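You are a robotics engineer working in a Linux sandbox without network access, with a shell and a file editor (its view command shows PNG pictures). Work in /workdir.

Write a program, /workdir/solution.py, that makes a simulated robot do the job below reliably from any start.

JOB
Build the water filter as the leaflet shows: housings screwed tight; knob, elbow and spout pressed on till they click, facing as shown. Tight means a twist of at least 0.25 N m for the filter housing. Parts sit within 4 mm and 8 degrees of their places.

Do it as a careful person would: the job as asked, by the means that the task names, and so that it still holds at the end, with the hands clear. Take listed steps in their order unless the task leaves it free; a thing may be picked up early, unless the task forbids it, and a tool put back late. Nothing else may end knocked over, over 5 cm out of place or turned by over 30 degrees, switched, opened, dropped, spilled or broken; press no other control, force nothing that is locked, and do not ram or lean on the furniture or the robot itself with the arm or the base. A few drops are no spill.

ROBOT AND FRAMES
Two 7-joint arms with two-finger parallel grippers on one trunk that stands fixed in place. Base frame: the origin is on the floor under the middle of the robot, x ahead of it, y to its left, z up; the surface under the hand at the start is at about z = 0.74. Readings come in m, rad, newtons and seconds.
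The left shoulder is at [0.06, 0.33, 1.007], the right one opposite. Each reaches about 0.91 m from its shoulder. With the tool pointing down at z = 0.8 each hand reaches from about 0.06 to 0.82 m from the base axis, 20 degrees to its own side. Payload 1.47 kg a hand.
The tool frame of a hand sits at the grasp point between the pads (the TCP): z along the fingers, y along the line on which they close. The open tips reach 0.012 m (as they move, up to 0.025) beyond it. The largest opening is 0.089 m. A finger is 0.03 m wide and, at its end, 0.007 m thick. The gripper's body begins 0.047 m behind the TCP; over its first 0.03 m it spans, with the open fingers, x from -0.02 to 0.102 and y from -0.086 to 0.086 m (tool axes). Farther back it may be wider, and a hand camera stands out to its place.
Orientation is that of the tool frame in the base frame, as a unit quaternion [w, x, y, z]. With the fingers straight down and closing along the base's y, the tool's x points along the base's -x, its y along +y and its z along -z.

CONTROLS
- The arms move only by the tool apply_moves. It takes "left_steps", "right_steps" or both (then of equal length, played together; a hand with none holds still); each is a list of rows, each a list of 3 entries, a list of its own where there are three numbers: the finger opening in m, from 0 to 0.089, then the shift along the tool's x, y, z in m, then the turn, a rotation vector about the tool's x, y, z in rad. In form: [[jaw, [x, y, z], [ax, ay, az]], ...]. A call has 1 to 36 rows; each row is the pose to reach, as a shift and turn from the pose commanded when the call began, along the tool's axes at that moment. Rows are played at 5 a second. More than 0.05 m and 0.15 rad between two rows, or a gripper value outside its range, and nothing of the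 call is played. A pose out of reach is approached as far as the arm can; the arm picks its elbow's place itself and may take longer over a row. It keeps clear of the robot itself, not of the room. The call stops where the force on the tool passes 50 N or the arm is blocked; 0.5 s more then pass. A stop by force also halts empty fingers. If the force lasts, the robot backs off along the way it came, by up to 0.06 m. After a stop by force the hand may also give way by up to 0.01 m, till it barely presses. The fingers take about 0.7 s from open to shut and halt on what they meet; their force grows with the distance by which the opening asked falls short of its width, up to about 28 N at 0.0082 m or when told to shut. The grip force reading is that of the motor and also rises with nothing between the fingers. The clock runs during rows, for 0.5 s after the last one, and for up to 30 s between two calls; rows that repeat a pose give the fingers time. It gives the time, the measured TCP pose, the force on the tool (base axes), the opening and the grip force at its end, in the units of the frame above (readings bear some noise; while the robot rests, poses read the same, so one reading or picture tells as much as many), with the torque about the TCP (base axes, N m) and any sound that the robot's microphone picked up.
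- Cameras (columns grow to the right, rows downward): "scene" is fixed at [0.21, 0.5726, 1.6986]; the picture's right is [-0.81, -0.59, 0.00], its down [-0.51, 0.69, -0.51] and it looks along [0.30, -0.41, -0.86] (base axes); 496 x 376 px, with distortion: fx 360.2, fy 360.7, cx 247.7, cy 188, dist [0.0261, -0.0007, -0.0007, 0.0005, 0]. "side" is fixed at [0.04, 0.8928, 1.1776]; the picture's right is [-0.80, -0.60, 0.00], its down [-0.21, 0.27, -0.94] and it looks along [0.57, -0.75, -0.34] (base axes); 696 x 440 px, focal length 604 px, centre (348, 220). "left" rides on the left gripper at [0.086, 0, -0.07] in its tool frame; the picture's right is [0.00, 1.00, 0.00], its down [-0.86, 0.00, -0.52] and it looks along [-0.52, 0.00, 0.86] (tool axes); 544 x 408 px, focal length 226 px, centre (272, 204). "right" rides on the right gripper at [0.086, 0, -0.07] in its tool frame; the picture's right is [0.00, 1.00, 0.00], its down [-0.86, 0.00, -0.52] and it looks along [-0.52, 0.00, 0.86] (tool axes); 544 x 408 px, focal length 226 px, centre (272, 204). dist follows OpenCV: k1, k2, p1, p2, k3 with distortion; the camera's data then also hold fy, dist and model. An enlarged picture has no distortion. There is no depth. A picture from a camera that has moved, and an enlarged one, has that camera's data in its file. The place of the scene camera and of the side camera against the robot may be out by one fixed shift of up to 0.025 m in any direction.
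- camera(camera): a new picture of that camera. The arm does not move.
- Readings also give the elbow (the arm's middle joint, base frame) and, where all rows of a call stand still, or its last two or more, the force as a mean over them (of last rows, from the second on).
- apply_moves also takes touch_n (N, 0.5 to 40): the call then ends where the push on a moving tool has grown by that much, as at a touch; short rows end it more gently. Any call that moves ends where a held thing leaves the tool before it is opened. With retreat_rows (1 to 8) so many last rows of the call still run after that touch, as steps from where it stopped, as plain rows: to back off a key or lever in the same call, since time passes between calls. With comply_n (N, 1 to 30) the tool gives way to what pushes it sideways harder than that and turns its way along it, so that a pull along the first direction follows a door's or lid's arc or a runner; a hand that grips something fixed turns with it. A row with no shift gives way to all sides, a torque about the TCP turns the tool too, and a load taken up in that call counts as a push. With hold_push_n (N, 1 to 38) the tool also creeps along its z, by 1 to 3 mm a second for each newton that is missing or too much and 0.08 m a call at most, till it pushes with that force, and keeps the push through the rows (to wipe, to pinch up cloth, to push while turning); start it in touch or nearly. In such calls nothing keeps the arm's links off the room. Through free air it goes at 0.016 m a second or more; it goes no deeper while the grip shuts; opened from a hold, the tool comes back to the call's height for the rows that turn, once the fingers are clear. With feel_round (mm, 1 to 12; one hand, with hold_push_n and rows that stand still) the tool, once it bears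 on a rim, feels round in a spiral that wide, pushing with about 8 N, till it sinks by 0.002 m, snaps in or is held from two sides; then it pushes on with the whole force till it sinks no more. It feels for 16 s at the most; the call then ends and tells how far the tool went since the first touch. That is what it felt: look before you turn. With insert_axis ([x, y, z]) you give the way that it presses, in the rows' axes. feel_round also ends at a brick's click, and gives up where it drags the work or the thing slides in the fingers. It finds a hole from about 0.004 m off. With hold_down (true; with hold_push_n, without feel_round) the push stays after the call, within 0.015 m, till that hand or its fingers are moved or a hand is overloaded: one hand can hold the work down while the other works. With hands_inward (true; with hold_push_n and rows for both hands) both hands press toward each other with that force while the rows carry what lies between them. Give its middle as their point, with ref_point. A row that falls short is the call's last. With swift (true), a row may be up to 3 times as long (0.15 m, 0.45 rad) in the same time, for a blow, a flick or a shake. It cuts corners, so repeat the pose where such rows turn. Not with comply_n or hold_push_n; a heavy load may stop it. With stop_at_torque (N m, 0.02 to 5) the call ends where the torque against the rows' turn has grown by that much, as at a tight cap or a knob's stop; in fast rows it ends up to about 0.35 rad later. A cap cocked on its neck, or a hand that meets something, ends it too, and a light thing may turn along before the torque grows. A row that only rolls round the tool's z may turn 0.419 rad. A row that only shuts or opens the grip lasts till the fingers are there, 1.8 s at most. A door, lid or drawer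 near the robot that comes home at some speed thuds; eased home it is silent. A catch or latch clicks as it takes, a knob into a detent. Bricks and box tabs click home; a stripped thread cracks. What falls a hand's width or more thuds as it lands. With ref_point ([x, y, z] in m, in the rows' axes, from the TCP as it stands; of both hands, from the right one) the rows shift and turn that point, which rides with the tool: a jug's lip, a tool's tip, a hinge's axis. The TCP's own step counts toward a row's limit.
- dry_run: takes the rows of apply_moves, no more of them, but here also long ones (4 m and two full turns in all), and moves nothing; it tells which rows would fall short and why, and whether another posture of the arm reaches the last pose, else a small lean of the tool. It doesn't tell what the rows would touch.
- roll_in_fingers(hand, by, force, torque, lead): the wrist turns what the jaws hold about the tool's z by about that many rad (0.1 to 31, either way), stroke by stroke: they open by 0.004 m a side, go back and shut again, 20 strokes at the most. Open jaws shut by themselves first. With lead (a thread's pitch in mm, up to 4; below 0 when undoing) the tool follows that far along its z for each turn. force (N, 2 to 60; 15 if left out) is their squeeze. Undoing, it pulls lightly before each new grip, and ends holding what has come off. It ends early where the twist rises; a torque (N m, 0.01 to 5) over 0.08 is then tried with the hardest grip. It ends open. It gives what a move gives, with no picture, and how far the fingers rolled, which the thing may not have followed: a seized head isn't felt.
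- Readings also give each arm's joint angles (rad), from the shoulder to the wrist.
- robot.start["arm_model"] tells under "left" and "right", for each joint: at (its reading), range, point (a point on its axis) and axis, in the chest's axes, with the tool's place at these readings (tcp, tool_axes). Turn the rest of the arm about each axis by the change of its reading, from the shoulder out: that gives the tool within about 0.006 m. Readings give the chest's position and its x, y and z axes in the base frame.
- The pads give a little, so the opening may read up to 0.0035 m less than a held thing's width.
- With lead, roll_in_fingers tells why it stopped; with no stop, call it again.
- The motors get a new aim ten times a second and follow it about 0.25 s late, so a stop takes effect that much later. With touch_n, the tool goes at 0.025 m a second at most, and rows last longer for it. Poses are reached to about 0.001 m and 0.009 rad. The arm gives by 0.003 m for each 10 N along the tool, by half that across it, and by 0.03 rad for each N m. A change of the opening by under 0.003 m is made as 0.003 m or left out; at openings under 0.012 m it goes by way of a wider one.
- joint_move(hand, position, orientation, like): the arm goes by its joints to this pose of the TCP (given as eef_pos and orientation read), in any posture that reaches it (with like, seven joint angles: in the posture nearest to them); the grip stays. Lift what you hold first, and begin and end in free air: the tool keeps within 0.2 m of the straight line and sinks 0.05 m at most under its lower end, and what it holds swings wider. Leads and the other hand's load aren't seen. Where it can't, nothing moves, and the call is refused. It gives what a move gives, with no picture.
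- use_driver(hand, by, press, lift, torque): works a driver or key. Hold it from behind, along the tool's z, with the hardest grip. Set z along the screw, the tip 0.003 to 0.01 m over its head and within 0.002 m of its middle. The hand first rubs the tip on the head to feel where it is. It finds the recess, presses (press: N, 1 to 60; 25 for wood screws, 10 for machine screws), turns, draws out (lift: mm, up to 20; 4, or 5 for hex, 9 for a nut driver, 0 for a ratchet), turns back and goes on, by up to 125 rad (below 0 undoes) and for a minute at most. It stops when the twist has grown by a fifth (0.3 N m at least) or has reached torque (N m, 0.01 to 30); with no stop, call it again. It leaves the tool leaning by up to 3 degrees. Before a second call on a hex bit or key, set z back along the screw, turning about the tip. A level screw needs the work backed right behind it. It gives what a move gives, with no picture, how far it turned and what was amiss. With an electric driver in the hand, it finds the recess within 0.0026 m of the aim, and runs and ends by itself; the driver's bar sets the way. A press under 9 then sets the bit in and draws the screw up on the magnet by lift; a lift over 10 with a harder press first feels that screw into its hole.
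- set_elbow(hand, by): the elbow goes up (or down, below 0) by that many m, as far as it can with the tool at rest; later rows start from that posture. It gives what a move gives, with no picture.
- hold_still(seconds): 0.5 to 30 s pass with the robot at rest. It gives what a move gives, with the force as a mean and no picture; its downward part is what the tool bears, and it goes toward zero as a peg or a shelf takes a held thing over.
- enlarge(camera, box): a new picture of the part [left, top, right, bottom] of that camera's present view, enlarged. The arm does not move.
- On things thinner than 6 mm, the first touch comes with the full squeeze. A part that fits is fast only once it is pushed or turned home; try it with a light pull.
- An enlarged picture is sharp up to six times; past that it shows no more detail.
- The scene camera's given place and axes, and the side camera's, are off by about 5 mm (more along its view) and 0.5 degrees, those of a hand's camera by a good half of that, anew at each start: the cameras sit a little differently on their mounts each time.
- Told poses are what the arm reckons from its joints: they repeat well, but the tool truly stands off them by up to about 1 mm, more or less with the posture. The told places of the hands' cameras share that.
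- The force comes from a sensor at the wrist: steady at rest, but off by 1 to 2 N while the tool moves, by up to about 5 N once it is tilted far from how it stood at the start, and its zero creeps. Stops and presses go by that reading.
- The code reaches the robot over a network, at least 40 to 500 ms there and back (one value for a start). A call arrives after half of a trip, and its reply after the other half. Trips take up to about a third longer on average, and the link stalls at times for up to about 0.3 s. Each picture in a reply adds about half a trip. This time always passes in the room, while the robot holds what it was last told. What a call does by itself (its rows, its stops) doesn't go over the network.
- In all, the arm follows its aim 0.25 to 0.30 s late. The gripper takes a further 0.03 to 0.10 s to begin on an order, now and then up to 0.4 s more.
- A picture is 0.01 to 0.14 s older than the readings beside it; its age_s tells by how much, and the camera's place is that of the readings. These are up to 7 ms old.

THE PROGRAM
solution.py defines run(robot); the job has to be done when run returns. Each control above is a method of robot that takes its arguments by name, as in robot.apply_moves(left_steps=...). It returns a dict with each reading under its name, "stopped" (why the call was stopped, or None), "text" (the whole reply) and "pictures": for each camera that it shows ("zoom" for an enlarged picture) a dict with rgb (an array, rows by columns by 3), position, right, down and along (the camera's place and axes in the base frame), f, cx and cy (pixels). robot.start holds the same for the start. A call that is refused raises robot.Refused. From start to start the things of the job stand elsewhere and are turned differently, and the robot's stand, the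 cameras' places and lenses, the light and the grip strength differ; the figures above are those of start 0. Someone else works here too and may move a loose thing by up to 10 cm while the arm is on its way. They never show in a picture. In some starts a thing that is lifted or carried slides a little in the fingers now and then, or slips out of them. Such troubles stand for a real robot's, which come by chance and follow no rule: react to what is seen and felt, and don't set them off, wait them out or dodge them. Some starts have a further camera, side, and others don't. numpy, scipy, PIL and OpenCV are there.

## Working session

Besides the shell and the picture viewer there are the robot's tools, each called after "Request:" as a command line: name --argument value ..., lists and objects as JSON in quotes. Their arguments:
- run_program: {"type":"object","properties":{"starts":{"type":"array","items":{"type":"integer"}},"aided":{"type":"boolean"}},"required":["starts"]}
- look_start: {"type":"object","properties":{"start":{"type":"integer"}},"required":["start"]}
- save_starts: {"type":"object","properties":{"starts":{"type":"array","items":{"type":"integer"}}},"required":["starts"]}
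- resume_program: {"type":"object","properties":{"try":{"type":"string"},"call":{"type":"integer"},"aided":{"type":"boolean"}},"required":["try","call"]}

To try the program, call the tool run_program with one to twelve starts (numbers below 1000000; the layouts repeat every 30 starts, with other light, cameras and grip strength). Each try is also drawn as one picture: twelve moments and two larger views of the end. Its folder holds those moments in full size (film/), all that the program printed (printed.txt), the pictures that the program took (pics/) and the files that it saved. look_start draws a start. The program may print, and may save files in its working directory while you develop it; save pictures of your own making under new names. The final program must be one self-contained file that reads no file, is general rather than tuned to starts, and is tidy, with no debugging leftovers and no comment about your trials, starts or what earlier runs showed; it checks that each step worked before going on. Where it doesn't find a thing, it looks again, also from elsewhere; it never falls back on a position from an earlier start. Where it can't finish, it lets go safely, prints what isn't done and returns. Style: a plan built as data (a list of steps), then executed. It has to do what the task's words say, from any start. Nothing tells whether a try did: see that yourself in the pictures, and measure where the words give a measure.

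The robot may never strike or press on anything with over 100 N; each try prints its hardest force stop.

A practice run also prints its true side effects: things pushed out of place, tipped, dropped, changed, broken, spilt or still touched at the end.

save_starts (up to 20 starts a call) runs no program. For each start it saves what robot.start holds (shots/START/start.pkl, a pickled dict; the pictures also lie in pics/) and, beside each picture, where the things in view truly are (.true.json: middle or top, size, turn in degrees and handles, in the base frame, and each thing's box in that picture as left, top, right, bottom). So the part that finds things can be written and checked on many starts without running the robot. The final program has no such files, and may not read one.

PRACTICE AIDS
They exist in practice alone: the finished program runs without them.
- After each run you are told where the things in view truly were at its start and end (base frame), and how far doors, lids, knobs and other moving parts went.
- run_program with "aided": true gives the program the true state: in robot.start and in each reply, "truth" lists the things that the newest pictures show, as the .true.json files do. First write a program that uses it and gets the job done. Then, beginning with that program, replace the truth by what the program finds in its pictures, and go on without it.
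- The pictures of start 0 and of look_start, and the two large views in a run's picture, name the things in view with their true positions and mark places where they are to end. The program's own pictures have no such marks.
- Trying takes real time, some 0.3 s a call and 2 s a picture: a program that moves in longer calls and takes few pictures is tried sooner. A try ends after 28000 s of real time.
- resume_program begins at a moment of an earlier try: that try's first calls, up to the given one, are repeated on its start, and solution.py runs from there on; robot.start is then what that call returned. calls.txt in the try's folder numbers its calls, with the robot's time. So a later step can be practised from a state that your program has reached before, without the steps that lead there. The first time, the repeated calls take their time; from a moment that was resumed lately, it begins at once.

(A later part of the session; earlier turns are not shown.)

```bash
cd /workdir; wc -l src/*; cat src/00_head* src/10_* src/20_* src/30_*
```

```text
   28 src/00_head.py
  203 src/10_geometry.py
   30 src/20_hand_model.py
  108 src/30_parts.py
  248 src/40_vision.py
  168 src/45_finding.py
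  159 src/47_scene.py
  196 src/50_motion.py
  212 src/60_planning.py
  275 src/70_handling.py
  234 src/80_steps.py
 1861 total
"""Build the water filter as its leaflet shows.

Every part has a simple solid model. The hand cameras find the parts by colour and
fit the models to the edges in the pictures; grips and paths are chosen against the
same models. PLAN, at the end, lists the steps; each is checked before the next.
"""
import re
from collections import namedtuple
from functools import lru_cache
from itertools import product

import cv2
import numpy as np
from scipy.ndimage import maximum_filter
from scipy.optimize import least_squares
from scipy.spatial import KDTree
from scipy.spatial.transform import Rotation

MM = 0.001
DEG = np.pi / 180
X, Y, Z = np.eye(3)
TABLE = 0.74


class Trouble(Exception):
    """A step did not go as planned; it may be tried again."""


# ---------------------------------------------------------------- geometry

def unit(v):
    return v / np.maximum(np.linalg.norm(v, axis=-1, keepdims=True), 1e-12)


def pose(position=(0, 0, 0), axes=np.eye(3)):
    T = np.eye(4)
    T[:3, :3], T[:3, 3] = axes, position
    return T


def shift(x=0.0, y=0.0, z=0.0):
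    return pose((x, y, z))


def raised(T, height):
    return shift(z=height) @ T


def turn(axis, angle):
    return pose(axes=Rotation.from_rotvec(np.asarray(axis, float) * angle).as_matrix())


def nudge(six):
    return pose(six[:3], Rotation.from_rotvec(six[3:]).as_matrix())


def inverse(T):
    return pose(-T[:3, :3].T @ T[:3, 3], T[:3, :3].T)


def carry(T, points):
    return np.asarray(points) @ T[:3, :3].T + T[:3, 3]


def frame(position, z_axis, x_hint):
    z = unit(np.asarray(z_axis, float))
    y = unit(np.cross(z, x_hint))
    return pose(position, np.stack([np.cross(y, z), y, z], axis=1))


def rotation_vector(A, B):
    return Rotation.from_matrix(A[:3, :3].T @ B[:3, :3]).as_rotvec()


def distance(A, B):
    return float(np.linalg.norm(A[:3, 3] - B[:3, 3]))


def angle_between(a, b):
    return float(np.arccos(np.clip(unit(a) @ unit(b), -1, 1)))


def heading(v):
    return float(np.arctan2(v[1], v[0]))


def wrapped(angle):
    return (angle + np.pi) % (2 * np.pi) - np.pi


def around(angles):
    return np.stack([np.cos(angles), np.sin(angles), np.zeros_like(angles)], axis=-1)


def slab(start, way, low, high):
    """Where lines run between two planes, as a span of their parameter."""
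    way = np.where(np.abs(way) < 1e-12, 1e-12, way)
    a, b = (low - start) / way, (high - start) / way
    return np.minimum(a, b), np.maximum(a, b)


class Tube:
    """A cylinder with an optional bore, along the z of its own frame; sizes in mm."""

    def __init__(self, radius, low, high, bore=0, at=(0, 0, 0), axis=Z, colour=None,
                 bevel=0.3, edges="top foot sides"):
        self.pose = frame(np.array(at) * MM, axis, Y if abs(axis[0]) > 0.7 else X)
        self.radius, self.bore, self.bevel = radius * MM, bore * MM, bevel * MM
        self.low, self.high = low * MM, high * MM
        self.colour, self.edges = colour, edges

    def surface(self, gap):
        heights = np.linspace(self.low, self.high, int((self.high - self.low) / gap) + 2)
        angles = np.linspace(0, 2 * np.pi, int(7 * self.radius / gap) + 4, endpoint=False)
        wall = (around(angles)[:, None] * self.radius + heights[:, None] * Z).reshape(-1, 3)
        return np.vstack([wall, around(angles[::3]) * self.bore + self.high * Z])

    def filling(self):
        """A few points well inside the material."""
        radius = (self.radius + self.bore) / 2 if self.bore else 0.6 * self.radius
        heights = np.linspace(self.low, self.high, int((self.high - self.low) / 0.025) + 3)[1:-1]
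        ring = around(np.linspace(0, 2 * np.pi, 8 if radius > 4 * MM else 2, endpoint=False)) * radius
        return (ring[:, None] + heights[:, None] * Z).reshape(-1, 3)

    def outline(self, eye, gap):
        """Points and tangents of the rims and of the two sides as seen from the eye."""
        points, tangents = [np.zeros((0, 3))], [np.zeros((0, 3))]
        rims = [z for name, z in (("top", self.high - self.bevel), ("foot", self.low + self.bevel))
                if name in self.edges]
        for height, radius in product(rims, [self.radius - self.bevel] + [self.bore + self.bevel] * (self.bore > 0)):
            angles = np.linspace(0, 2 * np.pi, int(6.3 * radius / gap) + 6, endpoint=False)
            points.append(around(angles) * radius + height * Z)
            tangents.append(around(angles + np.pi / 2))
        away = np.hypot(eye[0], eye[1])
        if "sides" in self.edges and away > 1.2 * self.radius:
            count = int((self.high - self.low) / gap) + 3
            heights = np.linspace(self.low, self.high, count)[1:-1, None] * Z
            for side in (-1, 1):
                angle = heading(eye) + side * np.arccos(self.radius / away)
                points.append(around(np.array(angle)) * self.radius + heights)
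                tangents.append(np.tile(Z, (len(heights), 1)))
        return np.vstack(points), np.vstack(tangents)

    def blocks(self, points, eye, grow):
        """Which lines of sight from the points to the eye pass through the material."""
        way = eye - points
        a = np.maximum((way[:, :2] ** 2).sum(1), 1e-12)
        b = (way[:, :2] * points[:, :2]).sum(1)

        def span(radius):
            square = b * b - a * ((points[:, :2] ** 2).sum(1) - radius ** 2)
            root = np.where(square > 0, np.sqrt(np.abs(square)), -np.inf)
            return (-b - root) / a, (-b + root) / a

        first, last = slab(points[:, 2], way[:, 2], self.low - grow, self.high + grow)
        enter, leave = span(self.radius + grow)
        first, last = np.maximum(np.maximum(first, enter), 0), np.minimum(np.minimum(last, leave), 1)
        if not self.bore:
            return first < last
        enter, leave = span(self.bore - grow)
        return (first < last) & ((first < enter) | (last > leave))

    def depth(self, points):
        """Distance from the points to the material, below zero inside."""
        radius = np.hypot(points[:, 0], points[:, 1])
        side = np.maximum(radius - self.radius, self.bore - radius if self.bore else -1)
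        end = np.maximum(self.low - points[:, 2], points[:, 2] - self.high)
        return np.hypot(np.maximum(side, 0), np.maximum(end, 0)) + np.minimum(np.maximum(side, end), 0)


class Hoop(Tube):
    """A ring of round cord."""

    def outline(self, eye, gap):
        angles = np.linspace(0, 2 * np.pi, int(6.3 * self.radius / gap) + 6, endpoint=False)
        tangents = around(angles + np.pi / 2)
        cord = around(angles) * (self.radius + self.bore) / 2 + Z * (self.low + self.high) / 2
        across = unit(np.cross(tangents, eye - cord)) * (self.radius - self.bore) / 2
        return np.vstack([cord + across, cord - across]), np.vstack([tangents, tangents])


class Block:
    """A box given by its spans along x, y and z, in mm."""

    def __init__(self, x, y, z, placed=np.eye(4), colour=None, edges=""):
        spans = np.sort(np.array([x, y, z], float), axis=1) * MM
        self.pose = placed @ pose(spans.mean(1))
        self.half = (spans[:, 1] - spans[:, 0]) / 2
        self.colour, self.edges = colour, edges

    def lattice(self, half, gap):
        axes = [np.linspace(-h, h, int(2 * h / gap) + 2) for h in half]
        return np.stack(np.meshgrid(*axes), axis=-1).reshape(-1, 3)

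    def surface(self, gap):
        points = self.lattice(self.half, max(gap, self.half.max() / 12))
        return points[(np.abs(points) > self.half - 1e-9).any(1)]

    def filling(self):
        points = self.lattice(0.85 * self.half, self.half.max() / 4)
        return points[points[:, 2] > 0]

    def outline(self, eye, gap):
        """Points and tangents of the edges round the top face."""
        points, tangents = [np.zeros((0, 3))], [np.zeros((0, 3))]
        for along, side in product((0, 1), (-1, 1)) if self.edges else ():
            count = int(min(2 * self.half[along] / gap, 20)) + 2
            line = np.tile(self.half * (side, side, 1), (count, 1))
            line[:, along] = np.linspace(-0.9, 0.9, count) * self.half[along]
            points.append(line)
            tangents.append(np.tile(np.eye(3)[along], (count, 1)))
        return np.vstack(points), np.vstack(tangents)

    def blocks(self, points, eye, grow):
        first, last = slab(points, eye - points, -self.half - grow, self.half + grow)
        return np.maximum(first.max(1), 0) < np.minimum(last.min(1), 1)

    def depth(self, points):
        out = np.abs(points) - self.half
        return np.linalg.norm(np.maximum(out, 0), axis=1) + np.minimum(out.max(1), 0)


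def hidden(points, eye, placed_solids, grow):
    """Which points cannot be seen from the eye past (pose, solid) pairs."""
    result = np.zeros(len(points), bool)
    for T, solid in placed_solids:
        back = inverse(T @ solid.pose)
        result |= solid.blocks(carry(back, points), carry(back, eye), grow)
    return result


# ---------------------------------------------------------------- the hand's own shape

WIDEST = 0.089
PAD_HALF = 0.015
CAMERA_MOUNT = pose((0.086, 0, -0.07), np.array([[0, -0.8551, -0.5185], [1, 0, 0], [0, -0.5185, 0.8551]]))
WRIST_BACK, WRIST_ASIDE, UPPER_ARM, FOREARM = 0.247, 0.076, 0.2976, 0.351


def tip_reach(opening):
    """How far the fingertips stand beyond the TCP; they swing on links of 55 mm."""
    return np.sqrt(0.055 ** 2 - (opening / 2 - 0.009) ** 2) - 0.0305


def finger_solids(opening):
    half, tip = opening / 2 / MM, tip_reach(opening) / MM
    return [block for side in (-1, 1) for block in (
        Block((-15, 15), (side * half, side * (half + 7)), (tip - 38, tip)),
        Block((-10, 10), (side * half, side * (half + 14)), (tip - 40, tip - 9)),
        Block((-17, 17), (side * max(half - 12, 0), side * (half + 20)), (-50, tip - 37)),
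        Block((-9, 9), (side * half, side * (half + 43)), (-85, tip - 52)))]


HAND_BODY = [Block((-22, 22), (-51, 51), (-80, -47)),
             Block((-36, 36), (-52, 52), (-170, -80)),
             Block((-52, -25), (-18, 18), (-120, -76)),
             Block((70, 108), (-20, 20), (-92, -54)),
             Block((30, 90), (-8, 8), (-130, -80)),
             Tube(48, -300, -150)]


# ---------------------------------------------------------------- the parts

class Kind:
    """The shape of a part, upright as it is built in, and the ways it can lie on a top.

    Hints are shapes that only tell which colour is to be seen there.
    """

    def __init__(self, name, solids, rests=(), round_=True, hints=(), sure=True):
        self.name, self.solids, self.round, self.sure = name, solids, round_, sure
        self.cloud = np.vstack([carry(s.pose, s.surface(7 * MM)) for s in solids])
        self.centre = (self.cloud.min(0) + self.cloud.max(0)) / 2
        self.reach = np.linalg.norm(self.cloud - self.centre, axis=1).max()
        self.height = self.cloud[:, 2].max()
        self.rests = [self.resting(R) for R in rests]
        tinted = [s for s in (*solids, *hints) if s.colour]
        self.colours = [(colour, np.vstack([carry(s.pose, s.filling()) for s in tinted if s.colour == colour]))
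                        for colour in sorted({s.colour for s in tinted})]

    def resting(self, R):
        """The pose, turned by R, that has its middle over the origin and rests on z = 0."""
        middle = carry(R, self.centre)
        lowest = min(carry(R @ s.pose, s.surface(1.5 * MM))[:, 2].min() for s in self.solids)
        return shift(-middle[0], -middle[1], -lowest) @ R


class Thing:
    """A part on the table.

    haunts are the poses that it was lately taken from or brought to, and mirages
    the places where a closer look did not find it.
    """

    def __init__(self, kind, T):
        self.kind, self.pose, self.haunts, self.mirages = kind, T, [], []
        self.built_in = self.fast = False

    @property
    def middle(self):
        return carry(self.pose, self.kind.centre)

    @property
    def cloud(self):
        return carry(self.pose, self.kind.cloud)

    def sits_at(self, seat):
        askew = (angle_between(self.pose[:3, 2], seat[:3, 2]) if self.kind.round
                 else np.linalg.norm(rotation_vector(self.pose, seat)))
        return distance(self.pose, seat) < 4 * MM and askew < 7 * DEG

    def placed_solids(self):
        return [(self.pose, solid) for solid in self.kind.solids]


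def spout_solids():
    bend = np.linspace(0, np.pi, 11)
    course = [(0, 0, 31)] + [(35.5 * np.cos(a) - 35.5, 0, 106 + 35.5 * np.sin(a)) for a in bend]
    course = np.array(course + [(-71, 0, 92)], float)
    pipe = [Tube(4.6, 0, np.linalg.norm(b - a), at=a, axis=b - a, edges="sides", colour="busy")
            for a, b in zip(course, course[1:])]
    return [Tube(5.5, -14, 0, edges=""), Tube(8.8, 0, 31)] + pipe


UPRIGHT, ON_SIDE, UPSIDE_DOWN = np.eye(4), turn(Y, 90 * DEG), turn(Y, 180 * DEG)
DECK = 32
NECKS = [(0, 85), (0, 0), (0, -85)]
INLET, OUTLET, VALVE, CUP_SEAT = (-71, 100), (10, -165), (-71.3, -85), (-61.2, -165)

BASE = Kind("base", [Block((-98, 46), (-196, 126), (0, DECK), colour="white")]
            + [Tube(22, 0, 14.5, 19.8, at=(*at, DECK), colour="dark") for at in NECKS]
            + [Tube(7, 0, 17, at=(*at, DECK), edges="") for at in NECKS]
            + [Tube(12, 0, 17, 5.8, at=(*at, DECK), colour="dark") for at in (INLET, OUTLET)]
            + [Tube(9.8, 0, 2, at=(*VALVE, DECK)), Tube(3.5, 2, 16, at=(*VALVE, DECK), edges=""),
               Tube(31.5, 0, 5.5, 28.7, at=(*CUP_SEAT, DECK), edges="")], [UPRIGHT], round_=False)
RING = Kind("sealing ring", [Hoop(28, 0, 4, 22.5, colour="red")], [UPRIGHT])
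CARTRIDGES = {name: Kind(name + " cartridge", [Tube(17.5, 0, 74, 7.7, colour=side)], [UPRIGHT, ON_SIDE],
                         hints=[Tube(17.5, 72, 74, 7.7, colour=top)])
              for name, side, top in (("white", "pale", "white"), ("black", "dark", "grey"), ("blue", "blue", "blue"))}
PLUG = Kind("end plug", [Tube(7, 0, 8), Tube(15, 8, 18, colour="green", bevel=0.5)],
            [UPRIGHT, UPSIDE_DOWN, turn(Y, 45 * DEG)])
HOUSING = Kind("filter housing", [Tube(28.5, 0, 13, 24, colour="dark"),
                                  Tube(26, 13, 98, colour="glass", bevel=0.6)],
               [UPRIGHT, turn(Y, 91.7 * DEG), UPSIDE_DOWN])
KNOB = Kind("tap knob", [Tube(14, 0, 19, colour="dark", bevel=0.6)], [UPRIGHT, ON_SIDE])
ELBOW = Kind("inlet elbow", [Tube(5.5, 0, 16, colour="blue", bevel=0.6),
                             Tube(9.5, 16, 39.5, colour="blue", bevel=0.1),
                             Tube(7.3, 39.5, 42, edges="top"),
                             Tube(6.5, 8, 17, at=(0, 0, 32), axis=Y, colour="blue", bevel=0.1),
                             Tube(4.5, 17, 30, at=(0, 0, 32), axis=Y, colour="blue", bevel=0.6)],
             [turn(Y, side * 90 * DEG) @ turn(Z, -side * 9.6 * DEG) for side in (1, -1)], round_=False)
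CUP = Kind("drip cup", [Tube(28, 0, 20, 25.3, colour="dark"), Tube(25.3, 0, 2, colour="dark", edges="")], [UPRIGHT])
GRATE = Kind("drip grate", [Tube(24.8, 0, 5, edges=""), Tube(28, 5, 13, edges=""),
                            Tube(27.2, 13, 15, colour="grey", edges="top")], [UPRIGHT])
SPOUT = Kind("spout", spout_solids(), [turn(X, 90 * DEG), turn(X, -90 * DEG)], round_=False)

BOARD = 11.7
RACK = Kind("ring rack", [Block((-34, 34), (-126, 126), (0, BOARD), edges="top")]
            + [Block((side * 13, side * 35), (y - 3, y + 3), (BOARD, 20))
               for side in (-1, 1) for y in (-85, 0, 85)], round_=False)
STAND = Kind("spout stand", [Block((-45, 45), (-35, 125), (0, BOARD), edges="top"),
                             Tube(10, BOARD, 25), Tube(10, BOARD, 25, 5.8, at=(0, 90, 0))], round_=False)
IN_STAND = shift(z=25 * MM)
SLOPE = turn(Y, -55 * DEG)
LEAFLET = Kind("leaflet", [Block((0, 320), (-210, 210), (-3, 0), SLOPE, edges="top"),
                           Block((0, 180), (-210, 210), (0, 3))], round_=False,
               hints=[Block((5, 90), (-230, 230), (-1, 0), SLOPE, "grey"),
                      Block((-16, -6), (-210, 210), (0, 1), colour="wood")]
               + [Block((0, 90), (side * 218, side * 230), (-1, 0), SLOPE, "wood") for side in (-1, 1)])
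```

```bash
cd /workdir; cat src/50_* src/60_*
```

```text
# ---------------------------------------------------------------- moving

DOWNWARD = np.diag([-1.0, 1.0, -1.0, 1.0])
ROLL_LIMIT = 148 * DEG
ELBOW_UP = [-0.6, -0.5, 0.0, 2.3, 0.0, 1.35, -1.85]


def tool_pose(position, yaw):
    """Fingers straight down; at yaw 0 the camera is on the robot's side of them."""
    return pose(position) @ turn(Z, yaw) @ DOWNWARD


def drawn_back(T, height):
    """The tool at a height over T, come half from above and half along its fingers."""
    way = Z - T[:3, 2]
    return pose(way * height / way[2]) @ T


def dot(a, b):
    return (a * b).sum(-1, keepdims=True)


class Hand:
    """One arm with its gripper and camera.

    pose is where the tool is, and aim where it was last sent: rows count from the aim.
    """

    def __init__(self, robot, side):
        self.robot, self.side = robot, side
        self.sign = 1 if side == "left" else -1
        self.shoulder = np.array(robot.start["chest position"]) + robot.start["arm_model"][side]["point"][0]
        self.home = tool_pose((0.33, 0.52 * self.sign, 1.05), 110 * DEG * self.sign)
        self.offset, self.lens_error, self.wood = np.eye(4), np.eye(4), None
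        self.held, self.hold, self.grip = None, None, None
        self.shunned, self.clicked = [], False
        self.read(robot.start)
        self.aim, self.jaw = self.pose, min(self.opening, WIDEST)

    def read(self, reply):
        if self.side + "_eef_pos" in reply:
            axes = Rotation.from_quat(np.roll(reply[self.side + "_orientation"], -1)).as_matrix()
            self.pose = self.offset @ pose(reply[self.side + "_eef_pos"], axes)
            self.opening = reply[self.side + "_grip_width"]
            self.force = np.array(reply[self.side + "_wrist_force"])
            self.joints = reply[self.side + "_joint angles"]
        self.clicked |= "heard: snap" in reply["text"]
        if self.held:
            self.held.pose = self.pose @ self.hold
        return reply

    def correct_by(self, offset):
        """Shift this arm's reckoning, so that both arms agree on where things are."""
        self.pose, self.aim, self.offset = offset @ self.pose, offset @ self.aim, offset @ self.offset

    def posture(self, T):
        """The wrist's middle as seen from the shoulder, its way outward, and the last joint's roll."""
        x, z = T[..., :3, 0], T[..., :3, 2]
        flange = T[..., :3, 3] - WRIST_BACK * z - self.shoulder
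        outward = unit(flange - z * dot(flange, z))
        roll = np.arctan2(dot(np.cross(outward, x), z), dot(outward, x))[..., 0]
        return flange - WRIST_ASIDE * outward, outward, roll

    def with_roll(self, position, z, roll):
        outward = self.posture(frame(position, z, (0.3, 0.5, 0.8)))[1]
        return frame(position, z, outward) @ turn(Z, roll)

    def stretch(self, T):
        return np.linalg.norm(self.posture(T)[0], axis=-1) / (UPPER_ARM + FOREARM)

    def strain(self, T):
        """How awkward poses are for the arm; infinite where they are out of reach."""
        wrist, _, roll = self.posture(T)
        stretch, near = self.stretch(T), np.hypot(wrist[..., 0], wrist[..., 1])
        across = np.linalg.norm(wrist + 2 * self.shoulder[1] * Y, axis=-1)
        cost = (3 * ramp(stretch, 0.9, 0.975) ** 2 + 2 * ramp(near, 0.22, 0.13) + 4 * ramp(across, 0.45, 0.27) ** 2
                + ramp(abs(roll), 2.0, ROLL_LIMIT))
        for failed in self.shunned:
            alike = np.abs(T - failed)
            cost = cost + 6 * ((alike[..., :3].max((-1, -2)) < 0.4) & (alike[..., :2, 3].max(-1) < 0.04))
        beyond = (stretch > 0.975) | (near < 0.13) | (across < 0.27) | (wrist[..., 0] < 0.06) | (abs(roll) > ROLL_LIMIT)
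        return np.where(beyond, np.inf, cost)

    def twisted(self, limit):
        """Whether the elbow or the wrist has drifted from its usual way by more than the limit (rad)."""
        return abs(self.joints[2]) > limit or abs(self.joints[4]) > 2 * limit or self.joints[5] < 0.2

    def between(self, A, B, step=0.048, swing=0.145):
        """Poses from A to B, B included, that never roll the wrist through its stop."""
        first, last = self.posture(A)[2], self.posture(B)[2]
        if A is self.aim:
            first = wrapped(first + self.sign * self.joints[6]) - self.sign * self.joints[6]
        axis, lean = unit(np.cross(A[:3, 2], B[:3, 2])), angle_between(A[:3, 2], B[:3, 2])
        count = max(1, int(np.ceil(distance(A, B) / step)))
        while True:
            poses = [self.with_roll(A[:3, 3] + s * (B[:3, 3] - A[:3, 3]),
                                    carry(turn(axis, s * lean), A[:3, 2]), first + s * (last - first))
                     for s in np.arange(1, count + 1) / count]
            worst = max(np.linalg.norm(rotation_vector(P, Q)) for P, Q in zip([A] + poses, poses))
            if worst <= swing or count > 80:
                return poses
            count = max(count + 1, int(count * min(worst / swing, 2)))

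    def steps(self, poses):
        rows = [[self.jaw, (inverse(self.aim) @ T)[:3, 3].tolist(), rotation_vector(self.aim, T).tolist()] for T in poses]
        return {self.side + "_steps": rows}

    def first_miss(self, stops):
        """Try a way without moving; gives the number of the first stop that the arm would not get to, or None."""
        legs = [self.between(A, B, 0.15, 0.7) for A, B in zip([self.aim] + stops, stops)]
        try:
            short = re.search(r"fall short: row (\d+)", self.robot.dry_run(**self.steps(sum(legs, [])[:36]))["text"])
        except self.robot.Refused:
            return None
        return short and int(np.searchsorted(np.cumsum([len(leg) for leg in legs]), int(short[1])))

    def play(self, poses, **options):
        """Go through the poses, in as many calls as they need; gives why it stopped, or None."""
        while poses:
            count = 1
            while count < min(len(poses), 36) and np.linalg.norm(rotation_vector(self.aim, poses[count])) < 2.9:
                count += 1
            reply = self.read(self.robot.apply_moves(**self.steps(poses[:count]), **options))
            astray = (reply["stopped"] or "out of reach" in reply["text"] or "hold_push_n" in options
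                      or (distance(self.pose, poses[count - 1]) > 6 * MM and np.linalg.norm(self.force) < 6))
            self.aim = self.pose if astray else poses[count - 1]
            if reply["stopped"]:
                return reply["stopped"]
            poses = poses[count:]
            if astray and poses:
                poses = self.between(self.aim, poses[0]) + poses[1:]
        return None

    def go(self, T, step=0.048, rest=0, **options):
        return self.play(self.between(self.aim, T, step) + [T] * rest, **options)

    def go_exactly(self, T, **options):
        """Go to a pose, let the arm settle and correct what is left over."""
        for _ in range(3):
            if self.go(T, 0.02, rest=3, **options):
                raise Trouble(f"the {self.side} hand met something")
            if distance(self.pose, T) < 0.6 * MM and np.linalg.norm(rotation_vector(self.pose, T)) < 0.008:
                return
            self.aim = self.pose
        if distance(self.pose, T) > 2.5 * MM:
            self.shunned.append(T)
            raise Trouble(f"the {self.side} hand cannot reach its place")

    def set_jaw(self, opening):
        self.jaw = float(np.clip(opening, 0, WIDEST))
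        self.play([self.aim])

    def raise_elbow(self):
        """Go home by the joints, with the elbow back over the arm."""
        orientation = np.roll(Rotation.from_matrix(self.home[:3, :3]).as_quat(), 1)
        self.read(self.robot.joint_move(hand=self.side, position=self.home[:3, 3].tolist(),
                                        orientation=orientation.tolist(), like=ELBOW_UP))
        self.aim = self.pose

    def roll(self, angle, torque, lead):
        """Turn what stands between the fingers; gives how far they rolled and whether it went tight."""
        reply = self.read(self.robot.roll_in_fingers(hand=self.side, by=angle, force=25, torque=torque, lead=lead))
        self.aim, self.jaw = self.pose, min(self.opening, WIDEST)
        return abs(reply["fingers rolled"]), "torque asked for" in str(reply["stopped"])

    def picture(self, box):
        reply = self.read(self.robot.enlarge(camera=self.side, box=[int(round(b)) for b in box]))
        return View(self, reply["pictures"]["zoom"])

    def wide_view(self):
        return self.picture((78, 0, 466, 291))

    def view_of(self, points, margin):
        """An enlarged picture that holds the points and a margin (m) round them."""
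        local = carry(inverse(self.pose @ CAMERA_MOUNT), np.atleast_2d(points))
        scale = 226.4 / np.maximum(local[:, 2:], 0.03)
        pixels = local[:, :2] * scale + (272, 204)
        low, high = (pixels - margin * scale).min(0), (pixels + margin * scale).max(0)
        half = np.array([4, 3]) * np.clip(np.ceil(max((high - low) / (8, 6))), 12, 68)
        middle = np.rint(np.clip((low + high) / 2, half, (544, 408) - half))
        return self.picture(np.concatenate([middle - half, middle + half]))

    def viewpoint(self, point, height, turned, aside=(0, 0, 0)):
        """A pose that has the point in the picture, from as nearly overhead as the arm can."""
        outward = unit((point - self.shoulder) * (1, 1, 0))
        upright = tool_pose((0, 0, 0), heading(outward) + turned * self.sign)
        sight = carry(upright, (-np.sin(22 * DEG), 0, np.cos(22 * DEG)))
        for back in np.arange(0, 0.3, 0.02):
            way = back * outward - height * Z - aside
            T = (pose(point - way) @ turn(unit(np.cross(sight, way)), angle_between(sight, way))
                 @ upright @ pose(-CAMERA_MOUNT[:3, 3]))
            if self.stretch(T) < 0.95:
                break
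        return T


# ---------------------------------------------------------------- choosing grips and paths

NEAR = 0.016
YAWS = np.arange(0, 360, 15)
SPINS = np.array([turn(Z, yaw * DEG) for yaw in YAWS])
Grip = namedtuple("Grip", "hold pitch width opening loose yaws cost")
Move = namedtuple("Move", "cost hand thing grip hold target")
Target = namedtuple("Target", "pose any_yaw mate short depth upright_tool", defaults=(None, 0.0, 0.0, False))


@lru_cache(None)
def hand_points(millimetres):
    """Points over the hand at a jaw opening, and the room that each should be given."""
    fingers = [carry(s.pose, s.surface(4 * MM if k % 4 < 2 else 7 * MM))
               for k, s in enumerate(finger_solids(millimetres * MM))]
    points = np.vstack(fingers + [carry(s.pose, s.surface(11 * MM)) for s in HAND_BODY])
    return points, np.interp(points[:, 2], (-0.15, -0.05, 0), (12 * MM, 4 * MM, 0))


class Room:
    """The scene as obstacles."""

    def __init__(self, scene, but=()):
        self.obstacles = [(thing, thing.cloud.min(0) - NEAR - 0.01, thing.cloud.max(0) + NEAR + 0.01,
                           [(inverse(T @ s.pose), s) for T, s in thing.placed_solids()])
                          for thing in scene.things if thing not in but]

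    def gaps(self, points, margins):
        """The least distance from the points to the table (under None) and to each thing near them."""
        gaps, low, high = {None: (points[:, 2] - margins).min() - TABLE}, points.min(0), points.max(0)
        for thing, first, last, solids in self.obstacles:
            if (first < high).all() and (last > low).all():
                near = ((points > first) & (points < last)).all(1)
                if near.any():
                    gaps[thing] = min((s.depth(carry(back, points[near])) - margins[near]).min() for back, s in solids)
        return gaps

    def hand_gaps(self, T, opening, load=None):
        points, margins = hand_points(round(opening / MM))
        if load is not None:
            points, margins = np.vstack([points, load]), np.concatenate([margins, np.zeros(len(load))])
        return self.gaps(carry(T, points), margins)

    def crowding(self, T, opening, meant=()):
        """A cost for bringing the hand down to T; infinite if it would touch something.

        The first of the things meant is the one that is lifted straight up from there.
        """
        gaps = {}
        for P, lifted in ([(drawn_back(T, height), ()) for height in (0, 0.012, 0.03, 0.055)]
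                          + [(raised(T, height), meant[:1]) for height in (0.02, 0.045) if T[2, 2] > -0.99]):
            for thing, gap in self.hand_gaps(P, opening).items():
                if thing not in lifted:
                    gaps[thing] = min(gap, gaps.get(thing, 1))
                    if gap < 0.5 * MM and (thing is None or thing.kind.sure):
                        return np.inf
        return sum(2 * ramp(gap, 3 * MM, 0) ** 2 if thing is None or thing in meant or thing.kind in (BASE, RACK, STAND)
                   else 5 * ramp(gap, NEAR, 0) ** 3 for thing, gap in gaps.items())

    def path(self, hand, goal, opening):
        """Poses that take the hand and what it holds to the goal, as low as is clear."""
        load = carry(hand.hold, hand.held.kind.cloud) if hand.held else None
        ends = [self.hand_gaps(T, opening, load) for T in (hand.aim, goal)]
        routes = [[goal]]
        for rise, back in product((0, 0.03, 0.06, 0.1, 0.15, 0.2, 0.26), (0, 0.07)):
            top = max(hand.aim[2, 3], goal[2, 3]) + rise
            routes.append([pose(-back * unit((T[:3, 3] - hand.shoulder) * (1, 1, 0))) @ raised(T, top - T[2, 3])
                           for T in (hand.aim, goal)] + [goal])
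        best = (-np.inf, None)
        for route in routes:
            poses, here = [], hand.aim
            for corner in route:
                if distance(here, corner) > MM or corner is goal:
                    poses, here = poses + hand.between(here, corner, 0.04), corner
            worst = 0.0 if hand.stretch(np.array(poses)).max() < max(0.99, hand.stretch(goal) + 0.005) else -0.004
            for A, B in zip([hand.aim] + poses, poses):
                for T in hand.between(A, B, 0.021, 0.1):
                    gaps = self.hand_gaps(T, opening, load)
                    worst = min([worst] + [gap - min(NEAR, *(end.get(thing, 1) - MM for end in ends))
                                           for thing, gap in gaps.items()])
                if worst < best[0]:
                    break
            if worst > best[0]:
                best = (worst, poses)
            if worst >= 0:
                break
        return best[1]


def grips(width, span, wanted, pitches, tips, aside=0, yaws=YAWS, slack=14, loosen=9, spin=0, corner=None):
    """Ways to grip across a part's upright axis, in mm and degrees.

    The pads are to cover a wanted length of the span of heights. tips lists the heights at which
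    the axis may pass the fingers' ends; a pitch of 90 grips the side, and one of 180 the foot.
    """
    result, axis = [], np.arange(span[0] + 0.5, span[1])[:, None] * Z * MM
    reach = tip_reach(width * MM)
    for pitch, tip in product(pitches, tips):
        slant = min(abs(pitch), 180 - abs(pitch))
        corners = (0,) if slant in (0, 90) else (0, 7, 13) if slant <= 30 else (0, -4, -8)
        for off, deep in product(corners if corner is None else [corner], (3, 6, 11) if slant == 90 else (0,)):
            height, side = (tip, np.sign(pitch)) if abs(pitch) <= 90 else (sum(span) - tip, -np.sign(pitch))
            hold = (turn(Z, spin * DEG) @ shift(0, aside * MM, height * MM) @ DOWNWARD @ turn(Y, pitch * DEG)
                    @ shift(side * off * MM, 0, deep * MM - reach))
            x, _, z = carry(inverse(hold), axis).T
            covered = np.sum((np.abs(x) < PAD_HALF) & (z < reach) & (z > reach - 36 * MM))
            if covered >= 0.45 * wanted:
                cost = 6 * max(1 - covered / wanted, 0) + 0.04 * abs(off) + (3 / deep if deep else 0)
                result.append(Grip(hold, pitch, width * MM, min((width + slack) * MM, WIDEST),
                                   (width + loosen) * MM, yaws, cost))
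    return result


SLIGHT, STEEP = (0, -10, 10, -20, 20, -30, 30), (-40, 40, -50, 50, -60, 60)
SIDEWAYS, FROM_FOOT = (-90, 90), (-130, 130, -140, 140)
GRIPS = {RING: [grip for side in (-1, 1) for width, pitches, tips, corner in (
                    (10.5, [0], (-1.2, 0.7), 0), (7.8, (-10, 10), [-1], 5), (6.2, (-20, 20), [-1.2], 9.5))
                for grip in grips(width, (0, 4), 4, pitches, tips, side * (28 - width / 2),
                                  slack=19.5 - width, loosen=15 - width, corner=corner)],
         PLUG: grips(30, (8, 18), 8, SLIGHT + STEEP + FROM_FOOT, (9.5, 11, 12.5)),
         HOUSING: grips(52, (13, 98), 28, SLIGHT + STEEP + FROM_FOOT, (66, 52))
         + grips(52, (13, 98), 28, SIDEWAYS, (45, 65)),
         KNOB: grips(28, (0, 19), 13, SLIGHT + STEEP + FROM_FOOT, (3, 6, 9)) + grips(28, (0, 19), 13, SIDEWAYS, (9,)),
         CUP: grips(55, (0, 20), 11, SLIGHT, (7, 10, 13)),
         GRATE: grips(55, (5, 15), 8, SLIGHT, (6.5, 8, 10)),
         ELBOW: grips(19, (16, 40), 20, SLIGHT + STEEP[:2], (19, 22), yaws=(90, 270))
         + [grip for side, spin, (pitches, tips) in product((-1, 1), (-9.6, 0, 9.6),
                                                            ((SLIGHT + STEEP, (22, 25)), (SIDEWAYS, (28,))))
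            for grip in grips(39.5, (27, 37), 9, pitches, tips, side * 10.3, (90 - side * 90,), spin=spin)],
         SPOUT: grips(9.4, (31, 100), 17, STEEP[2:], (47,), yaws=(90, 270), slack=16),
         **dict.fromkeys(CARTRIDGES.values(), grips(35, (0, 74), 28, SLIGHT + STEEP + FROM_FOOT, (44, 30))
                         + grips(35, (0, 74), 28, SIDEWAYS, (37,)))}


def best_move(hand, thing, target, scene):
    """The cheapest grip with which a hand can take a thing to a target, or None."""
    choice = [grip for grip in GRIPS[thing.kind] if grip.pitch == 0 or not target.upright_tool]
    holds = SPINS @ np.array([grip.hold for grip in choice])[:, None]
    tools = np.stack([thing.pose @ holds, target.pose @ holds])
    rooms = (Room(scene), Room(scene, [thing]))
    lean, slant = np.arccos(np.clip(-tools[..., 2, 2], -1, 1)), np.abs(tools[..., 2, 1])
    costs = hand.strain(tools) + (lean / (30 * DEG)) ** 2 + (slant / 0.25) ** 2
    costs[(lean > 72 * DEG) | (slant > 0.4)] = np.inf
    costs[0] += [np.where(np.isin(YAWS, grip.yaws), grip.cost, np.inf) for grip in choice]
    unchecked = np.full(costs.shape, 0.4)
    while True:
        at_start, at_goal = costs + unchecked
        total = at_start + (at_goal.min(1, keepdims=True) if target.any_yaw else at_goal)
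        g, a = np.unravel_index(total.argmin(), total.shape)
        b = at_goal[g].argmin() if target.any_yaw else a
        if not np.isfinite(total[g, a]):
            return None
        if not unchecked[0, g, a] and not unchecked[1, g, b]:
            return Move(total[g, a] + 2 * distance(thing.pose, target.pose), hand, thing, choice[g], holds[g, a],
                        target._replace(pose=target.pose @ SPINS[b] @ SPINS[a].T))
        end, k, opening = (0, a, choice[g].opening) if unchecked[0, g, a] else (1, b, choice[g].loose)
        costs[end, g, k] += rooms[end].crowding(tools[end, g, k], opening, (thing, target.mate))
        unchecked[end, g, k] = 0


def free_spots(scene, thing, count):
    """Clear places on the table, well apart, if possible where both hands reach."""
    spots = np.array(list(product(np.arange(0.31, 0.66, 0.015), np.arange(-0.45, 0.46, 0.015))))
    taken = np.vstack([other.cloud[:, :2] for other in scene.things if other is not thing])
    room = KDTree(taken).query(spots)[0] - thing.kind.reach
    merit = np.minimum(room, 0.05) - 0.12 * np.abs(spots[:, 1]) - 0.1 * np.abs(spots[:, 0] - 0.42)
    merit[room < 0.01] -= 1
    for _ in range(count):
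        spot = spots[merit.argmax()]
        merit[np.linalg.norm(spots - spot, axis=1) < 0.09] -= 2
        yield shift(*spot, TABLE)


def find_route(hands, thing, target, scene):
    """The cheapest list of moves that brings a thing to the target, or [] if there is none.

    On the way the thing may be laid down anew, and stood up: on the table, or loosely in its seat.
    """
    def leg(start, goal):
        actual, thing.pose = thing.pose, start
        moves = [best_move(hand, thing, goal, scene) for hand in hands]
        thing.pose = actual
        return min(filter(None, moves), key=lambda move: move.cost, default=None)

    def direct(start):
        return list(filter(None, [leg(start, target)]))

    def by_way_of(stops, onward, start):
        firsts = sorted(filter(None, (leg(start, stop) for stop in stops)), key=lambda move: move.cost)
        best = []
        for first in firsts:
            if route_cost([first]) + 4 < route_cost(best):
                rest = onward(first.target.pose)
                best = min(best, rest and [first] + rest, key=route_cost)
        return best

    def standing_up(start):
        best = direct(start)
        return best if route_cost(best) < 11 else min(best, by_way_of(standing, direct, start), key=route_cost)

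    spots, kind = list(free_spots(scene, thing, 4)), thing.kind
    standing = [Target(spot, True) for spot in spots] if kind.round else [target._replace(any_yaw=True)]
    lying = [Target(spot @ turn(Z, yaw * DEG - heading(rest[:3, 2])) @ rest, kind.round)
             for spot in spots[:3] for rest in kind.rests if abs(rest[2, 2]) < 0.3 for yaw in (130, 180, 230)]
    best = standing_up(thing.pose)
    return best if route_cost(best) < 24 else min(best, by_way_of(lying, standing_up, thing.pose), key=route_cost)


def route_cost(moves):
    return sum(move.cost + 4 for move in moves) if moves else np.inf
```

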